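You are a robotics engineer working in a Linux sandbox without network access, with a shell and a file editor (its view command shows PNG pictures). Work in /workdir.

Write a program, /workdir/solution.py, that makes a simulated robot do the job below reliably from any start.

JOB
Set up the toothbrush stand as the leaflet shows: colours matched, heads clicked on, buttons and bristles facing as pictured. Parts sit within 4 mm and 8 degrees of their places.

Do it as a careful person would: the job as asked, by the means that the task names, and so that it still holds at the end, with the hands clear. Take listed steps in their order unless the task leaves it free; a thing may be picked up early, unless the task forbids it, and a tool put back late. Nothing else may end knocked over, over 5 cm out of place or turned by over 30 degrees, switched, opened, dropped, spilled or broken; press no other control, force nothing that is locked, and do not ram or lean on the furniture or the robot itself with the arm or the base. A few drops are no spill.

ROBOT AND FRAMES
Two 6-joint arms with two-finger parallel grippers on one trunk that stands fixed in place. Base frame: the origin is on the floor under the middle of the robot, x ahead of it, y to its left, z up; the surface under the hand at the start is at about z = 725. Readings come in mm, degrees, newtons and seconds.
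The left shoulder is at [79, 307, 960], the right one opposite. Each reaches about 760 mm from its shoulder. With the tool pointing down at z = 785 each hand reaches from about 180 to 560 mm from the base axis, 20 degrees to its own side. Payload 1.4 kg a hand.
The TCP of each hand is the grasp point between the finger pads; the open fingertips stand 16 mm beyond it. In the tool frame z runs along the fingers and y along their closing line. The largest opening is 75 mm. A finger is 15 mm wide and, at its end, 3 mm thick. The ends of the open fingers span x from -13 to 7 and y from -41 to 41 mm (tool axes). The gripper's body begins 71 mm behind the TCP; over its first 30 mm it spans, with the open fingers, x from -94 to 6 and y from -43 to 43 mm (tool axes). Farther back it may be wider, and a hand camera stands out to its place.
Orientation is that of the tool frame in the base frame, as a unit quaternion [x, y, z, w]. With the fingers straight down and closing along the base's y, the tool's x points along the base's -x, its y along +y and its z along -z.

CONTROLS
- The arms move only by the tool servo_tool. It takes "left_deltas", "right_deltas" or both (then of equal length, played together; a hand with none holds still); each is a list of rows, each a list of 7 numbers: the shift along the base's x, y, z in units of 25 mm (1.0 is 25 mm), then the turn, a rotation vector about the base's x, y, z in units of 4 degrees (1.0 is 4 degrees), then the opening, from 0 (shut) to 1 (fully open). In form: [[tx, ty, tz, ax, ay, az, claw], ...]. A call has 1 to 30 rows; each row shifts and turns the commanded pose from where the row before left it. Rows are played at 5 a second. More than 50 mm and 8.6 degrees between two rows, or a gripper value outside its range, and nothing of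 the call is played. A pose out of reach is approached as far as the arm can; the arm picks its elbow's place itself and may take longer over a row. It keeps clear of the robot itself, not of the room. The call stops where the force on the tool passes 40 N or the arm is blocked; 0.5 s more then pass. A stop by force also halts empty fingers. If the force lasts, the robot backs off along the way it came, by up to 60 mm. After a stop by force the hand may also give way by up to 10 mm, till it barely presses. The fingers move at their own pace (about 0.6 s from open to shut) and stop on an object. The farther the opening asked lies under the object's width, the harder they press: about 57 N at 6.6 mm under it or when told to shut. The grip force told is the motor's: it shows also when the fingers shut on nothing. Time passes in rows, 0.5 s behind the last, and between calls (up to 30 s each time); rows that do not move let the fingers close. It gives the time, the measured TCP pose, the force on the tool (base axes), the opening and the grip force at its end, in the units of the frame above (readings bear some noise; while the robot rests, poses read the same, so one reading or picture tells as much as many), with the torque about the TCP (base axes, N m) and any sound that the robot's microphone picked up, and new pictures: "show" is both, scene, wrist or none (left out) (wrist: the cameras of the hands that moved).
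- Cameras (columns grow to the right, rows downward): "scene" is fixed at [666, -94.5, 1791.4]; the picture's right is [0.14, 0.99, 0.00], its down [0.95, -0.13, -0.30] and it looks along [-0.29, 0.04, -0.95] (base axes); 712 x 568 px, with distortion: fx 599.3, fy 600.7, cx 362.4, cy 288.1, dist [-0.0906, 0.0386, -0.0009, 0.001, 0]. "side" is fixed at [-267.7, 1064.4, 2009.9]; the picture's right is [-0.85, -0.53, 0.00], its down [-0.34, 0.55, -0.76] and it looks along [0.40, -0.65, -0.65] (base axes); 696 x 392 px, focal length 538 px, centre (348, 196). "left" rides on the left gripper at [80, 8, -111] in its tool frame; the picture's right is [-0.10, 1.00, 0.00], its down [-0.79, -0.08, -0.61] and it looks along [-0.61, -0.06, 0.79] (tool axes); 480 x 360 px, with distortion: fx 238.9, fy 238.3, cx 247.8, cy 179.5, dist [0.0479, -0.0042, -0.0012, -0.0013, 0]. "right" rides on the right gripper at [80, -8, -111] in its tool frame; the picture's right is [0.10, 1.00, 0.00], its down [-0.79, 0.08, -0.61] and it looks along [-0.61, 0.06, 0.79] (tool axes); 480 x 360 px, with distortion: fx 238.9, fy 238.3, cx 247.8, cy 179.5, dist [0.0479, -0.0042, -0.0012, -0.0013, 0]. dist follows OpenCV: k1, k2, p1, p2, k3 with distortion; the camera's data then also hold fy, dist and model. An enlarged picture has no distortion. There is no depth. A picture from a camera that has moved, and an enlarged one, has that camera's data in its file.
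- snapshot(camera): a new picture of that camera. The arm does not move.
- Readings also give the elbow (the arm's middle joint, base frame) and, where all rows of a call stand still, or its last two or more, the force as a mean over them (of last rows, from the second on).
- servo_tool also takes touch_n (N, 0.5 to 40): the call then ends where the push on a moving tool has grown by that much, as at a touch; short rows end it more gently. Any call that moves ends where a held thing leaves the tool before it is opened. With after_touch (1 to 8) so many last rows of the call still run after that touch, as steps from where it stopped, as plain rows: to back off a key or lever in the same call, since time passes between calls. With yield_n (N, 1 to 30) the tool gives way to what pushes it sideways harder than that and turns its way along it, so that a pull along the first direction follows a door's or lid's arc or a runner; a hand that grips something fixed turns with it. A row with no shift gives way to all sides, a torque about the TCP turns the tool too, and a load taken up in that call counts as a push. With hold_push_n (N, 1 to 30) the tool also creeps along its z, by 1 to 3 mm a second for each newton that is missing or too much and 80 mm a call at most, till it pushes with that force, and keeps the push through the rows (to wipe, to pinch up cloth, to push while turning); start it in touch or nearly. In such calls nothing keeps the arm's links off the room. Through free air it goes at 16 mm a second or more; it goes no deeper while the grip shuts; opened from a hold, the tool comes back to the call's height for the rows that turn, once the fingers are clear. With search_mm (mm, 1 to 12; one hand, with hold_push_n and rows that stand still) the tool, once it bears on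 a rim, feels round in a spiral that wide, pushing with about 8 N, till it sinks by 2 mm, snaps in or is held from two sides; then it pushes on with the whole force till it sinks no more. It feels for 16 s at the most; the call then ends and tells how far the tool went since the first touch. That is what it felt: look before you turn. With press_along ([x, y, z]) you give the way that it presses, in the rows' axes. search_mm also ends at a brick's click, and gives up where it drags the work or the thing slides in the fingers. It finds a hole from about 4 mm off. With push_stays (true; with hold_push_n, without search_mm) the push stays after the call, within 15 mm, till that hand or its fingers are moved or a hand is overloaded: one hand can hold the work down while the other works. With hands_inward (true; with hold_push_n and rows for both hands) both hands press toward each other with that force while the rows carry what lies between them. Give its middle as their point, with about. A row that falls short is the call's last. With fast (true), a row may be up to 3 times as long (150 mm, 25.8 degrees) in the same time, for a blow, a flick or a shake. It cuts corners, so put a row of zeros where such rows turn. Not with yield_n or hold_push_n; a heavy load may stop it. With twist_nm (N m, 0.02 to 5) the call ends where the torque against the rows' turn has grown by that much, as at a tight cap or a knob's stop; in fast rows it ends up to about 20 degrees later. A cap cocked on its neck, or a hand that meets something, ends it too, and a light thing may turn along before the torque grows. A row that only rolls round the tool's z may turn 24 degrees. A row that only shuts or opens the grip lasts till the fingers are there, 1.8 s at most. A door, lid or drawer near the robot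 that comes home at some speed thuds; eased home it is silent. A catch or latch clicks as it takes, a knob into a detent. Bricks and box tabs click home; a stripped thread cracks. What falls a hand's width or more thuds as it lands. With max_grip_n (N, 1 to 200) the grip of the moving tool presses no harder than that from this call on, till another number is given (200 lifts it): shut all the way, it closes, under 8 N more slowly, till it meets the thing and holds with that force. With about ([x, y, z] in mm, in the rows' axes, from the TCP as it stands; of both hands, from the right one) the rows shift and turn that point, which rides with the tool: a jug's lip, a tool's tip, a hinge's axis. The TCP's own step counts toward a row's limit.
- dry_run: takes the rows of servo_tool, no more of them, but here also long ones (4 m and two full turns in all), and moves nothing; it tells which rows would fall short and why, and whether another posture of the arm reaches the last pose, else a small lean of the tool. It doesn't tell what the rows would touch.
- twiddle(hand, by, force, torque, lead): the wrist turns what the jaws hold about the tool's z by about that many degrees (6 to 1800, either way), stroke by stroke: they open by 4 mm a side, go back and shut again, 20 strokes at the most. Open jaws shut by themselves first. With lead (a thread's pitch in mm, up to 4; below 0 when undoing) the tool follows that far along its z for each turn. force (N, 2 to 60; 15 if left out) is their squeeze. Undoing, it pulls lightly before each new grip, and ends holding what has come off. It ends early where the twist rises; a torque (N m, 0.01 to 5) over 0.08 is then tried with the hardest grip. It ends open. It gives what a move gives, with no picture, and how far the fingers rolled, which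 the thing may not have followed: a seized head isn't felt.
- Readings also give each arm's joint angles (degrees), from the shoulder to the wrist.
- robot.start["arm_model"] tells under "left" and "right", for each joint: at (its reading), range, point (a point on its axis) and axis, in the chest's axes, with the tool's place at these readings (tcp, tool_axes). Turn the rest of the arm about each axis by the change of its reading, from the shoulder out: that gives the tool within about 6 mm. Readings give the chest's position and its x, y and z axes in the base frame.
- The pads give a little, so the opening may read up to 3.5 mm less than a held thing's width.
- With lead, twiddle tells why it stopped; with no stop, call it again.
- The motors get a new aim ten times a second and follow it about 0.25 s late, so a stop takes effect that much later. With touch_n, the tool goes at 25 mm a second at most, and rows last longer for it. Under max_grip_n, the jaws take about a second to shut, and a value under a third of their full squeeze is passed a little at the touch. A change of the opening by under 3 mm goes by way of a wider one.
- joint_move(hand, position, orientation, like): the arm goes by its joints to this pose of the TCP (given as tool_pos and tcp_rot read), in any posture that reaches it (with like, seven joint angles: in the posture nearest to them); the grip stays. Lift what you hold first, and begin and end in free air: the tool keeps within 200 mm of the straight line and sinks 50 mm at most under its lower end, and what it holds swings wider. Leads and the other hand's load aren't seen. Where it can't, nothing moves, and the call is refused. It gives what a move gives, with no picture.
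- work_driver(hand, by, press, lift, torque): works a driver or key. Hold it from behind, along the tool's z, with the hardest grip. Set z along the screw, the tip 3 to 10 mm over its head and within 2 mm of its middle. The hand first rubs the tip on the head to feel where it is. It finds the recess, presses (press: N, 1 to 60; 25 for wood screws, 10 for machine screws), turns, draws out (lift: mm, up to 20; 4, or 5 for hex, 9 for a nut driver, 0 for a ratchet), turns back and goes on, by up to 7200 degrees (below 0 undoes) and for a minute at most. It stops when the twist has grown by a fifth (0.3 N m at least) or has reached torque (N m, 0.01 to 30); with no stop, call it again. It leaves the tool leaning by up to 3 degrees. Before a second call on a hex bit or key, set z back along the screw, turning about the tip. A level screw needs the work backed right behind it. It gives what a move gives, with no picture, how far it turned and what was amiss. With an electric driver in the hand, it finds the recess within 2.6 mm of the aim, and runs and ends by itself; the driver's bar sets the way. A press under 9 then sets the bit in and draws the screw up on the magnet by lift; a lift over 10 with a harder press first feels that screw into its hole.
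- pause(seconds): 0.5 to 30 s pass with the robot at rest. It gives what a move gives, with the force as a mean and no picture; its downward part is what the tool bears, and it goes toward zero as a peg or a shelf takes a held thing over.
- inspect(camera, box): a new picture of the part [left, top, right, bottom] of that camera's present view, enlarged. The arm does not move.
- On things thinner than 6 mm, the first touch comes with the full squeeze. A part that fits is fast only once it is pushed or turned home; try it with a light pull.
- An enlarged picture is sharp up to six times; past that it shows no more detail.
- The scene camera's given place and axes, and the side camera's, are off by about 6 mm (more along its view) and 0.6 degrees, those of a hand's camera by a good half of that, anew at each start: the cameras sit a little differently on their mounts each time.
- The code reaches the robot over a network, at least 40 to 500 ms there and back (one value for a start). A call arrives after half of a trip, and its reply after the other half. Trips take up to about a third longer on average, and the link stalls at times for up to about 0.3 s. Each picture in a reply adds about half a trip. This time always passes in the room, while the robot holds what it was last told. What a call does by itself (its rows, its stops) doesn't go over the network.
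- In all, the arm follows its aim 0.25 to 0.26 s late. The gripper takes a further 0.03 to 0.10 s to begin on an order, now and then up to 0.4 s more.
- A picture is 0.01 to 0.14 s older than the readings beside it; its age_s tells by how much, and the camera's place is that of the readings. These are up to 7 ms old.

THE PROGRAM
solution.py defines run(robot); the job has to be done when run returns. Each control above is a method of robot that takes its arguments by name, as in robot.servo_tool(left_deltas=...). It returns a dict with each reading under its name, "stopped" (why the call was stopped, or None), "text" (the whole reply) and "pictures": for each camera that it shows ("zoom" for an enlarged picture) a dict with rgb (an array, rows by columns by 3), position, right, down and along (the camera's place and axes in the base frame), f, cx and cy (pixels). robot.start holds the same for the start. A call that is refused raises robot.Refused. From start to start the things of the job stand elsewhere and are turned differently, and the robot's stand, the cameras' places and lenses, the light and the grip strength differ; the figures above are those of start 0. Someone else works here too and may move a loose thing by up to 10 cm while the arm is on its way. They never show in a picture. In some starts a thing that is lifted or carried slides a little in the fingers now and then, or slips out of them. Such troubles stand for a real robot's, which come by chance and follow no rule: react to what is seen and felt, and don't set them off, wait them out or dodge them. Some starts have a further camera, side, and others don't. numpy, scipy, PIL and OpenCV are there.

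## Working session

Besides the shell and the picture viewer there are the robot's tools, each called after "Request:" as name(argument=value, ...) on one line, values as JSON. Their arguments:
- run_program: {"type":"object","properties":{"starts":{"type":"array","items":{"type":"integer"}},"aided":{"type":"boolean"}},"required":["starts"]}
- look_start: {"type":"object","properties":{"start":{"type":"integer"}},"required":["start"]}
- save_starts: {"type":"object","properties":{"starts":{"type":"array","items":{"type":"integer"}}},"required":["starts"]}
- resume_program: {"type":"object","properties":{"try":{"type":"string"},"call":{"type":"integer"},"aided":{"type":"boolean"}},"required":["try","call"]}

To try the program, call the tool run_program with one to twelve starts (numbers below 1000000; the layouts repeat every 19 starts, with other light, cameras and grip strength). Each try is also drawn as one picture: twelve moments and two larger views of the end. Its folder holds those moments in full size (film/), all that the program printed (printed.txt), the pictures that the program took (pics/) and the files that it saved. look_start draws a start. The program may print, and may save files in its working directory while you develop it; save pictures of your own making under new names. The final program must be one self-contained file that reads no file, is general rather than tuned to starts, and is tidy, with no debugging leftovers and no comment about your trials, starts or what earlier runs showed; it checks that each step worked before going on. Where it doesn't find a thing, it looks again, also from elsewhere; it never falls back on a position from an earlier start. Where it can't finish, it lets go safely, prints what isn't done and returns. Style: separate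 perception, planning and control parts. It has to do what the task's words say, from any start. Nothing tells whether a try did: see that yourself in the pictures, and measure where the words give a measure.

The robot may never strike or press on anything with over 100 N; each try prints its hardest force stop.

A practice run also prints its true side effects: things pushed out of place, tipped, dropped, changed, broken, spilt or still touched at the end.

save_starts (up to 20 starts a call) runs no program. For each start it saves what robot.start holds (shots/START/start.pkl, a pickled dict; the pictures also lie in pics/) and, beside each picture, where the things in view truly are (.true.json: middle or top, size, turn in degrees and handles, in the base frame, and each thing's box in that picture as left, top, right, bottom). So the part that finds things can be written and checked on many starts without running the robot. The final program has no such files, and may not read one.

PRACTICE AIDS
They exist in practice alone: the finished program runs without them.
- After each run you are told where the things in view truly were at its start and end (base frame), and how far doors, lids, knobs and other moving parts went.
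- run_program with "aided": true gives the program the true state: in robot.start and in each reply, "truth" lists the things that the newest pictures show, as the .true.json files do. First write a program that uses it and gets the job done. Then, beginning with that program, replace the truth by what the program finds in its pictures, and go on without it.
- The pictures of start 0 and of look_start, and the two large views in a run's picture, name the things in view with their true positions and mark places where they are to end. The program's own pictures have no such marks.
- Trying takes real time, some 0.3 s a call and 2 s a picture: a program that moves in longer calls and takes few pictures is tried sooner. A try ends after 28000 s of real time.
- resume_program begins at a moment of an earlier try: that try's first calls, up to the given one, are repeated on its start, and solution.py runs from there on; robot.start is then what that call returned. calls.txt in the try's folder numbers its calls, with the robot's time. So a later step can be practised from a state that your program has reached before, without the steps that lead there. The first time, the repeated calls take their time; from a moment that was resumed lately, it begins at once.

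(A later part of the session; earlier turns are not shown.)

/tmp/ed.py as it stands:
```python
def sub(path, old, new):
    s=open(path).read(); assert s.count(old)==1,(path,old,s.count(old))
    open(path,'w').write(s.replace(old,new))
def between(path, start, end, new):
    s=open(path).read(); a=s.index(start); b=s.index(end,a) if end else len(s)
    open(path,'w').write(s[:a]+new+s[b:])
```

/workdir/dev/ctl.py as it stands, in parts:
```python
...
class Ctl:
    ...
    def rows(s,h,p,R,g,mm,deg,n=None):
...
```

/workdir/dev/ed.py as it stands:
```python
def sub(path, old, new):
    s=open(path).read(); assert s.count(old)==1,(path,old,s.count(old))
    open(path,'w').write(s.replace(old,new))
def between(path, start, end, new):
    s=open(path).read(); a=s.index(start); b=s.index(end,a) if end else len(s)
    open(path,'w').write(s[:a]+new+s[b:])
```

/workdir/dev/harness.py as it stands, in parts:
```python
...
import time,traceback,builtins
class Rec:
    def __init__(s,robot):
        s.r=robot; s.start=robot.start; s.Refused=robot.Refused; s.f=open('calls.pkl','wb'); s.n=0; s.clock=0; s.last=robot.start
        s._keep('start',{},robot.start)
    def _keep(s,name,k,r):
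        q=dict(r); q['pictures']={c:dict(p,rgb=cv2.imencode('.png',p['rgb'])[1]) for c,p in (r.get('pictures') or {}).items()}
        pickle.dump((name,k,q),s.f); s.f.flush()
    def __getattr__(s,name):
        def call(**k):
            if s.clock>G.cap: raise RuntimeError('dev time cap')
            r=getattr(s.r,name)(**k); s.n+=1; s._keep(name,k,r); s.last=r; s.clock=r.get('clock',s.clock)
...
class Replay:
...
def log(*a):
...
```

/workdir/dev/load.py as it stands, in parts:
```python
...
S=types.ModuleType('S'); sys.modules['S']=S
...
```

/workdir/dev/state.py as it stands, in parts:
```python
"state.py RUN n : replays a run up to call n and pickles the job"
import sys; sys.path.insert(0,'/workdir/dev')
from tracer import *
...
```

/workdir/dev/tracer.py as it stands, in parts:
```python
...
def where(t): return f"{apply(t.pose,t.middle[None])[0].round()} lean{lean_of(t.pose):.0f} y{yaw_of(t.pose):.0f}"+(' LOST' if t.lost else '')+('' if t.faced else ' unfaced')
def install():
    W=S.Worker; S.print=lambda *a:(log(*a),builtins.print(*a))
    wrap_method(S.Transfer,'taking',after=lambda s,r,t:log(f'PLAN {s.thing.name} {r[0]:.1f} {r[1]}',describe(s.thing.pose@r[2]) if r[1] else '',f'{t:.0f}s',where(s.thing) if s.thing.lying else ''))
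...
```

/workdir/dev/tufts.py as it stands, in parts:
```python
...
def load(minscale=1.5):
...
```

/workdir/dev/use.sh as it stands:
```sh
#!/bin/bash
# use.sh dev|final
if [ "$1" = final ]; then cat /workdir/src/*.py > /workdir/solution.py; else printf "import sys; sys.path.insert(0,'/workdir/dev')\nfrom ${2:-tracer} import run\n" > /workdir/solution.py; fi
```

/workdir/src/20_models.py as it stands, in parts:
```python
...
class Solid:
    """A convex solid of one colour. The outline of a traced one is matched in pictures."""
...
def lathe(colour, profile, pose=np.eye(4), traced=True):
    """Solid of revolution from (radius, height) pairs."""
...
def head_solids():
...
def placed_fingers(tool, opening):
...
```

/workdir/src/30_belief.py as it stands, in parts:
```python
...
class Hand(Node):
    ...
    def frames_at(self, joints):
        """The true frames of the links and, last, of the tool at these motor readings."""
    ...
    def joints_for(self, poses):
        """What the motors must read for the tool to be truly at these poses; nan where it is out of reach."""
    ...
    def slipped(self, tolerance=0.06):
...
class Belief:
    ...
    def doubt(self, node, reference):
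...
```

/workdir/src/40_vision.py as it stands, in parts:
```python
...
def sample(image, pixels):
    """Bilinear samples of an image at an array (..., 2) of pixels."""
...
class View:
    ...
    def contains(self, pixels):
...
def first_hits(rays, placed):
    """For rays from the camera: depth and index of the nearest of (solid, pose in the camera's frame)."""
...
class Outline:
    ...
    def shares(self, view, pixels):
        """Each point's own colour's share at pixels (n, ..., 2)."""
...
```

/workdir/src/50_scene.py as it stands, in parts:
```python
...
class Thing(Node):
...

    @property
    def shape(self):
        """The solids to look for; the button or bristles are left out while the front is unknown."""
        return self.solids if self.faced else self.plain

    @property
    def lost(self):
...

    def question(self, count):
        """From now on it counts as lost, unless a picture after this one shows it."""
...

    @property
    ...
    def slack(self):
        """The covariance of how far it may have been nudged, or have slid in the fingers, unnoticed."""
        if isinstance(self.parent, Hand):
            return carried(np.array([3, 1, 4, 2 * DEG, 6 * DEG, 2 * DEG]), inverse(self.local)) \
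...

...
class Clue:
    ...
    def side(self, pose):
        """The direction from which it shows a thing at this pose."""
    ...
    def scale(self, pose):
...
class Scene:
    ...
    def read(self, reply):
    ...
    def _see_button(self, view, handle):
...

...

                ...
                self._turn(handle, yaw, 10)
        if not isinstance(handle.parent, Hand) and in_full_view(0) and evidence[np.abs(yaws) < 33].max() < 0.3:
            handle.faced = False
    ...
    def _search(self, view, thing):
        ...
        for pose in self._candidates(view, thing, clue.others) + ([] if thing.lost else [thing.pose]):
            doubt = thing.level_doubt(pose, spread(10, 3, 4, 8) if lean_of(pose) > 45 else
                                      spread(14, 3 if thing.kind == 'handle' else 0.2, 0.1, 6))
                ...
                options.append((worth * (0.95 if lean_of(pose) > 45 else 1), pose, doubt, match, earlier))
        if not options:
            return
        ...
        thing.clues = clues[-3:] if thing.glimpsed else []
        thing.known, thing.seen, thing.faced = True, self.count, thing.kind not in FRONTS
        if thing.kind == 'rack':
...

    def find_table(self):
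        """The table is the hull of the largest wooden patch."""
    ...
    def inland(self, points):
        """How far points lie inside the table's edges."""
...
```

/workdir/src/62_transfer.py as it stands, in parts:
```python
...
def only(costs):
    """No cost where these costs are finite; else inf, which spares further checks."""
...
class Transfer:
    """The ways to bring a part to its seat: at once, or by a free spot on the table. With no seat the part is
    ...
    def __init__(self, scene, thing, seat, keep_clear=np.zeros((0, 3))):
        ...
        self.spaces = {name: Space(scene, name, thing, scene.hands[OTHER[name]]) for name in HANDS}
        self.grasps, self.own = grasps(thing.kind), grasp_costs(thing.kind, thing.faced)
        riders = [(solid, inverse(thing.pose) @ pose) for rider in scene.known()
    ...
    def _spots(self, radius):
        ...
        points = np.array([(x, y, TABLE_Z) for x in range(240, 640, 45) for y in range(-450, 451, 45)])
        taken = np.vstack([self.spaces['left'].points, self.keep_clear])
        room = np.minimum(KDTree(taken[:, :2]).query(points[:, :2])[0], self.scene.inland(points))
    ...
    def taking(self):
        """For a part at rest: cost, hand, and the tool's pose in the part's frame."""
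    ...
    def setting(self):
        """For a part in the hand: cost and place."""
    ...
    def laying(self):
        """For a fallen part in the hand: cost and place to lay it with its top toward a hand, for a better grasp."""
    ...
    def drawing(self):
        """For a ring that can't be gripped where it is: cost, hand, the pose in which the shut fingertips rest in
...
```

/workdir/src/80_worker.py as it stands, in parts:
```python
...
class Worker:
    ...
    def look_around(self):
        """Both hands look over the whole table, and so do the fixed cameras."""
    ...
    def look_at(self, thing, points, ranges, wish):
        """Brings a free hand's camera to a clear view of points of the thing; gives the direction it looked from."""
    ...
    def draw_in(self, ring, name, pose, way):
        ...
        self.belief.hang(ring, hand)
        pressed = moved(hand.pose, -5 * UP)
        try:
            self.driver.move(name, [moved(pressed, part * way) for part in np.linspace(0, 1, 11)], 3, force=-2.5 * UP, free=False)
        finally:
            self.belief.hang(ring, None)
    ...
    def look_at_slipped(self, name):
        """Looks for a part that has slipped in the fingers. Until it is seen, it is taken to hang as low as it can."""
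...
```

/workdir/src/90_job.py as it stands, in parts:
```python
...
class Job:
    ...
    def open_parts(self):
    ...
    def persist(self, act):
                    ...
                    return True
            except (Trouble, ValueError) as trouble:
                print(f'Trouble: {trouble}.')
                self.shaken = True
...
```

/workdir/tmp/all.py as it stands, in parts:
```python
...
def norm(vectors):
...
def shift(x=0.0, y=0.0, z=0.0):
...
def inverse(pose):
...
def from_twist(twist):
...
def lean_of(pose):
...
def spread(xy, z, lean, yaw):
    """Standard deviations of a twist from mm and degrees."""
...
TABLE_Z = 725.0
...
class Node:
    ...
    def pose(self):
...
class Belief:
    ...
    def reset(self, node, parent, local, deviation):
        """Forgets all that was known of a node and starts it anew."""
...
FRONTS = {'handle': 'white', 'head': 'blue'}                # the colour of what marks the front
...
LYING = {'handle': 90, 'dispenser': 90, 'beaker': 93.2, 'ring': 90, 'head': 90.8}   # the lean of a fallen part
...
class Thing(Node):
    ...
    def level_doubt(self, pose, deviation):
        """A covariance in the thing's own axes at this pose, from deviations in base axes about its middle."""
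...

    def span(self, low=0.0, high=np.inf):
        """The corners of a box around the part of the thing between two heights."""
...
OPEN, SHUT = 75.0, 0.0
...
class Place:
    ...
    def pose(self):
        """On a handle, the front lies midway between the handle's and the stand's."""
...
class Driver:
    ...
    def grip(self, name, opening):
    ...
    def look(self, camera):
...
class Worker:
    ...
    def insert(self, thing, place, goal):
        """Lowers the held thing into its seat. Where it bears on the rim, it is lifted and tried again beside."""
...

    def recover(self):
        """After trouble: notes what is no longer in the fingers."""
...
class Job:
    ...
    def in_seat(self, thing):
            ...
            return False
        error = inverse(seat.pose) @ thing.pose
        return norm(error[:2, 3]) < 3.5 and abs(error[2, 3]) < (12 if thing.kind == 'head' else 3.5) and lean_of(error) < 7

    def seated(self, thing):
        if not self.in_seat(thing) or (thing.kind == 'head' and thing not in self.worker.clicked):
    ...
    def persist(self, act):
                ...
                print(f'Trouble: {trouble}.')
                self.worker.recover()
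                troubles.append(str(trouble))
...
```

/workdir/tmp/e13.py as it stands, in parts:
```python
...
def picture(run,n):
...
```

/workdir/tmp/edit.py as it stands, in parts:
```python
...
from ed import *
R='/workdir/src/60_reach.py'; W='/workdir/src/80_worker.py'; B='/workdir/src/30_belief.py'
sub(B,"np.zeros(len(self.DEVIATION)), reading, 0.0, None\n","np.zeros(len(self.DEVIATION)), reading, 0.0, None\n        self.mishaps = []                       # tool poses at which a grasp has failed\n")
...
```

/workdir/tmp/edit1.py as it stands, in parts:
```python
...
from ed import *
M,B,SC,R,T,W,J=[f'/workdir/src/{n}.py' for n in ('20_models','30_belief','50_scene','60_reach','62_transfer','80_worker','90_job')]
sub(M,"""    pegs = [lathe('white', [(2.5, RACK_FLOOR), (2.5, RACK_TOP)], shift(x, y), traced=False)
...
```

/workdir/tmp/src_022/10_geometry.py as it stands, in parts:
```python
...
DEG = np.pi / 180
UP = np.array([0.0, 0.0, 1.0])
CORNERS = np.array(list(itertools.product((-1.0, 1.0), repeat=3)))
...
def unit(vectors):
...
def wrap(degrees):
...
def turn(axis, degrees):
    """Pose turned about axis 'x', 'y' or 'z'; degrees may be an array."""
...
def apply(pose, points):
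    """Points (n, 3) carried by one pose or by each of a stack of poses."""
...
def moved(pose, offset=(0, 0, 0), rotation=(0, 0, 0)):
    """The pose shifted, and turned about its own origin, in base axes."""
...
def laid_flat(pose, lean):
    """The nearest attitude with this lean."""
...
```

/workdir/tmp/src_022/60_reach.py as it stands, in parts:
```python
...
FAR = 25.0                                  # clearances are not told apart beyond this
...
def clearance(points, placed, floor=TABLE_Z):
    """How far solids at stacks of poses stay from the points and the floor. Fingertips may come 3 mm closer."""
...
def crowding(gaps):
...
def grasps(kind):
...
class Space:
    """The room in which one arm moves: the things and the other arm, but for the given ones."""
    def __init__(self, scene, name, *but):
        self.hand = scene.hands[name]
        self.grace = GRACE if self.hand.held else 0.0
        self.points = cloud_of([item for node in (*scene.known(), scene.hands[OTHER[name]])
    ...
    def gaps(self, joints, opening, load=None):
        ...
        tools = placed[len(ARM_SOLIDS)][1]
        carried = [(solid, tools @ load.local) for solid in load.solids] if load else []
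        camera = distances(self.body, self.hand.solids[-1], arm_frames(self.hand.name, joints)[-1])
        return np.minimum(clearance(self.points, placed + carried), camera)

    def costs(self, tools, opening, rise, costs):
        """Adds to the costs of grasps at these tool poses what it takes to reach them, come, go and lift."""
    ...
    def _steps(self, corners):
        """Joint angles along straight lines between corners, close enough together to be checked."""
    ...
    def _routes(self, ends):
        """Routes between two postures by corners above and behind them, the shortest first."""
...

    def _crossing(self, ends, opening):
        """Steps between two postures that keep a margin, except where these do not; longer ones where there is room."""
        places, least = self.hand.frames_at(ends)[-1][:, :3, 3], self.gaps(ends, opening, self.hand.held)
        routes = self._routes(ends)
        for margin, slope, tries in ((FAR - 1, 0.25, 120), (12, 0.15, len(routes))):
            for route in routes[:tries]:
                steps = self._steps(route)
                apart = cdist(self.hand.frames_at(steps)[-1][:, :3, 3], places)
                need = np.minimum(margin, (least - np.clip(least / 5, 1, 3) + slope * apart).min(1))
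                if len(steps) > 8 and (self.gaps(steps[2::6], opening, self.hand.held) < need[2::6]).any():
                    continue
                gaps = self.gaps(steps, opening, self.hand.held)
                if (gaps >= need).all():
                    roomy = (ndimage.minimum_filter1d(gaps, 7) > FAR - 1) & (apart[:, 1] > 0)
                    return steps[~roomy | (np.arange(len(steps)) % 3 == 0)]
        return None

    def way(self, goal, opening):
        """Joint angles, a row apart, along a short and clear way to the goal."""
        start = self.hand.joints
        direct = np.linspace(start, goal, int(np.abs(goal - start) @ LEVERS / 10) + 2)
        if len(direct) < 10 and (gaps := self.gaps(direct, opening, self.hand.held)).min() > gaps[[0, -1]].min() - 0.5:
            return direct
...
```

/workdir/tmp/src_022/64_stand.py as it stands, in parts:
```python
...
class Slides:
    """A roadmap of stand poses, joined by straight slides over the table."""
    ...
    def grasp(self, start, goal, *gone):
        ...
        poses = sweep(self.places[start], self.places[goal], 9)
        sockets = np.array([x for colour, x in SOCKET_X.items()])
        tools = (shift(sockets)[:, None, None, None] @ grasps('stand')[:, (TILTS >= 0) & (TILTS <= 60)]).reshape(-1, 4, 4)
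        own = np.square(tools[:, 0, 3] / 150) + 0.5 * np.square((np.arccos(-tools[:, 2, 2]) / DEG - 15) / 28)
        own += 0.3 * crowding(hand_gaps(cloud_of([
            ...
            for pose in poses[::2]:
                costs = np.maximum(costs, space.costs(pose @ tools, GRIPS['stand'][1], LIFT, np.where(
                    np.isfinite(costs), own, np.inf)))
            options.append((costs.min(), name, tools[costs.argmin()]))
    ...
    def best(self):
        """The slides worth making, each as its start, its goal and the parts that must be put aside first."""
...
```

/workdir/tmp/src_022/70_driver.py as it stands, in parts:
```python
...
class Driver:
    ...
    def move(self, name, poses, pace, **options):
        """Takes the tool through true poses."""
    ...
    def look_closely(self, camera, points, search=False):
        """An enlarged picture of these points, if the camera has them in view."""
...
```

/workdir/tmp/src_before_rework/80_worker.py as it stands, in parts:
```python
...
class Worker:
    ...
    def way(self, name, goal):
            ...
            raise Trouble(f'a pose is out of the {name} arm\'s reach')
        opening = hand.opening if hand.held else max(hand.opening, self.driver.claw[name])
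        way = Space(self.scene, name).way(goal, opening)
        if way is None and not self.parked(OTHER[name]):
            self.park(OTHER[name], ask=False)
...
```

```bash
cd /workdir; mkdir -p tmp/src_023; cp runs/023_start118/source.py tmp/src_023/all.py; (SRC=/workdir/tmp/src_023 python dev/state.py 023_start118 566 > tmp/s118.txt 2>&1 &) ; python - <<'EOF'
import sys; sys.path.insert(0,'/workdir/dev')
from ed import *
SC,W,J=[f'/workdir/src/{n}.py' for n in ('50_scene','80_worker','90_job')]
sub(SC,"""    def span(self, low""",'''    def rests(self, pose):
        """How it may rest near a pose: flat or, if it may have fallen, askew on an edge. Each as odds and covariance."""
        flat = self.level_doubt(pose, spread(14, 3 if self.kind == 'handle' else 0.2, 0.1, 6))
        askew = self.level_doubt(pose, spread(10, 3, 4, 8))
        if lean_of(pose) > 45:
            return [(0.95, askew)]
        return [(1, flat), (0.9, askew)] if self.seen and self.kind in LYING else [(1, flat)]

    def span(self, low''')
between(SC,"            doubt = thing.level_doubt(pose, spread(10, 3, 4, 8) if lean_of(pose) > 45 else","        if not options:",
"""            for odds, doubt in thing.rests(pose):
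                match = clue.match(thing, pose, doubt)
                if match.count >= (14 if thing.kind == 'ring' else 45) and match.support > 0.78 and match.filled > 0.6:
                    earlier = [each.match(thing, pose @ from_twist(match.twist), doubt / 3) for each in thing.clues]
                    worth = match.length - match.surprise / 2 + sum(max(each.length, 0) for each in earlier)
                    options.append((odds * worth, pose, doubt, match, earlier))
""")
between(W,"    def recover(self):",None,'''    def note_drop(self, hand, seat):
        """A part that has left the fingers over its seat is looked for there first, any other all over the table."""
        thing, hand.held = hand.held, None
        if seat and norm((thing.pose - seat.pose)[:2, 3]) < 25:
            self.belief.reset(thing, seat.base, seat.local, spread(1.5, 2.5, 3, 15))
            thing.faced = thing.kind not in FRONTS
            thing.question(self.scene.count)
        else:
            self.belief.reset(thing, None, shift(*hand.pose[:2, 3], TABLE_Z), np.zeros(6))
            thing.known = False

    def recover(self, seats):
        """After trouble: notes what has slipped in the fingers or out of them, and looks at how things stand."""
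        for name, hand in self.hands.items():
            if hand.held and self.driver.grip(name, SHUT) < EMPTY:
                self.note_drop(hand, seats.get(hand.held))
            elif hand.held and (hand.slipped() or (hand.held.lost and not hand.insecure)):
                self.look_at_slipped(name)
        self.driver.look('scene')


''')
sub(J,"self.worker.recover()","self.worker.recover(self.seats)")
sub(J,"""        error = inverse(seat.pose) @ thing.pose
        return norm(error[:2, 3]) < 3.5 and abs(error[2, 3]) < (12 if thing.kind == 'head' else 3.5) and lean_of(error) < 7
""","""        error = inverse(seat.pose) @ thing.pose
        height, lean = {'head': (12, 7), 'ring': (3.5, 7)}.get(thing.kind, (3.5, 4.5))
        return norm(error[:2, 3]) < 3.5 and abs(error[2, 3]) < height and lean_of(error) < lean
""")
EOF
grep -n "recover" dev/*.py; cat dev/droptest.py; sleep 330; cat tmp/s118.txt
```

```text
dev/droptest.py:5:    rec=S.Worker.recover
dev/droptest.py:6:    def recover(w):
dev/droptest.py:15:    S.Worker.recover=recover
dev/tracer.py:51:    for n in ('approach','insert','way','recover'): wrap_method(W,n)
"Development: lets parts fall on purpose, and keeps the job's state for resuming."
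from tracer import *
import tracer,json,copy
def keep_states():
    rec=S.Worker.recover
    def recover(w):
        j=G.job
        for t in j.things.values(): t.kept,t.clues=t.clues,[]
        kept={t:t.__dict__.pop('kept') for t in j.things.values()}
        pass; r=w.driver.robot; w.driver.robot=None; reply=w.driver.reply; w.driver.reply=None
        try: pickle.dump(j,open(f'state_{G.robot.n+G.base}.pkl','wb'))
        finally: w.driver.robot=r; w.driver.reply=reply
        for t in kept: t.clues=kept[t]
        log('STATE',G.robot.n+G.base); rec(w)
    S.Worker.recover=recover
    init=S.Job.__init__
    def i(j,robot): G.job=j; init(j,robot)
    S.Job.__init__=i; G.base=0
def inject(robot):
    cfg=json.load(open('/workdir/dev/drops.json'))
    rnd=np.random.default_rng(int(abs(robot.start['left_tool_pos'][0]*1000+robot.start['right_tool_pos'][1]*10))+cfg['seed'])
    G.drops={}
    for group in cfg['groups']:
        G.drops[group[rnd.integers(len(group))]]=rnd.uniform(0.3,0.9)
    log('DROPS',G.drops); G.open=False
    play=S.Driver.play; rows=S.Driver._rows
    def _rows(d,name,*a):
        r=rows(d,name,*a)
        if G.open and d.scene.hands[name].held.kind=='head':
            a=rnd.uniform(0,7); w=[float(1.7*np.cos(a)),float(1.7*np.sin(a)),0.]; c=r[-1][6]
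            r=r[:-1]+[[0,0,.4]+w+[c]]*4+[[0.]*6+[c]]+[[0.]*6+[.4]]*3+[[0,0,.4]+[-x for x in w]+[.4]]*4; d.aim[name]=moved(d.aim[name],(0,0,80))
        elif G.open: r=r[:-4]+[x[:6]+[min((d.scene.hands[name].opening+12)/75,1)] for x in r[-4:]]
        return r
    def p(d,paths,*a,**k):
        for name,way in paths.items():
            h=d.scene.hands[name].held
            if h and h.name in G.drops and G.put and len(way)>4:
                n=max(2,int(G.drops.pop(h.name)*len(way))); G.open=True
                try: play(d,{name:way[:n]},*a,**k)
                finally: G.open=False
                log('DROPPED',h.name,'at',h.pose[:3,3].round()); raise S.Trouble('injected drop of '+h.name)
        return play(d,paths,*a,**k)
    S.Driver.play=p; S.Driver._rows=_rows
def run(robot):
    robot=begin(robot); install(); keep_states(); inject(robot); G.cap=2300; t=time.process_time()
    try: S.run(robot)
    except Exception: log(traceback.format_exc()); print(traceback.format_exc())
    log('END cpu',round(time.process_time()-t))
if __name__=='__main__':
    d='/workdir/tmp/replay_'+sys.argv[1]; os.makedirs(d,exist_ok=True); os.chdir(d); G.draw=False
    try: run(Replay('/workdir/runs/'+sys.argv[1]))
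    except Replay.End as e: print(e)
    os.system(f'cp views.pkl /workdir/runs/{sys.argv[1]}/')
```

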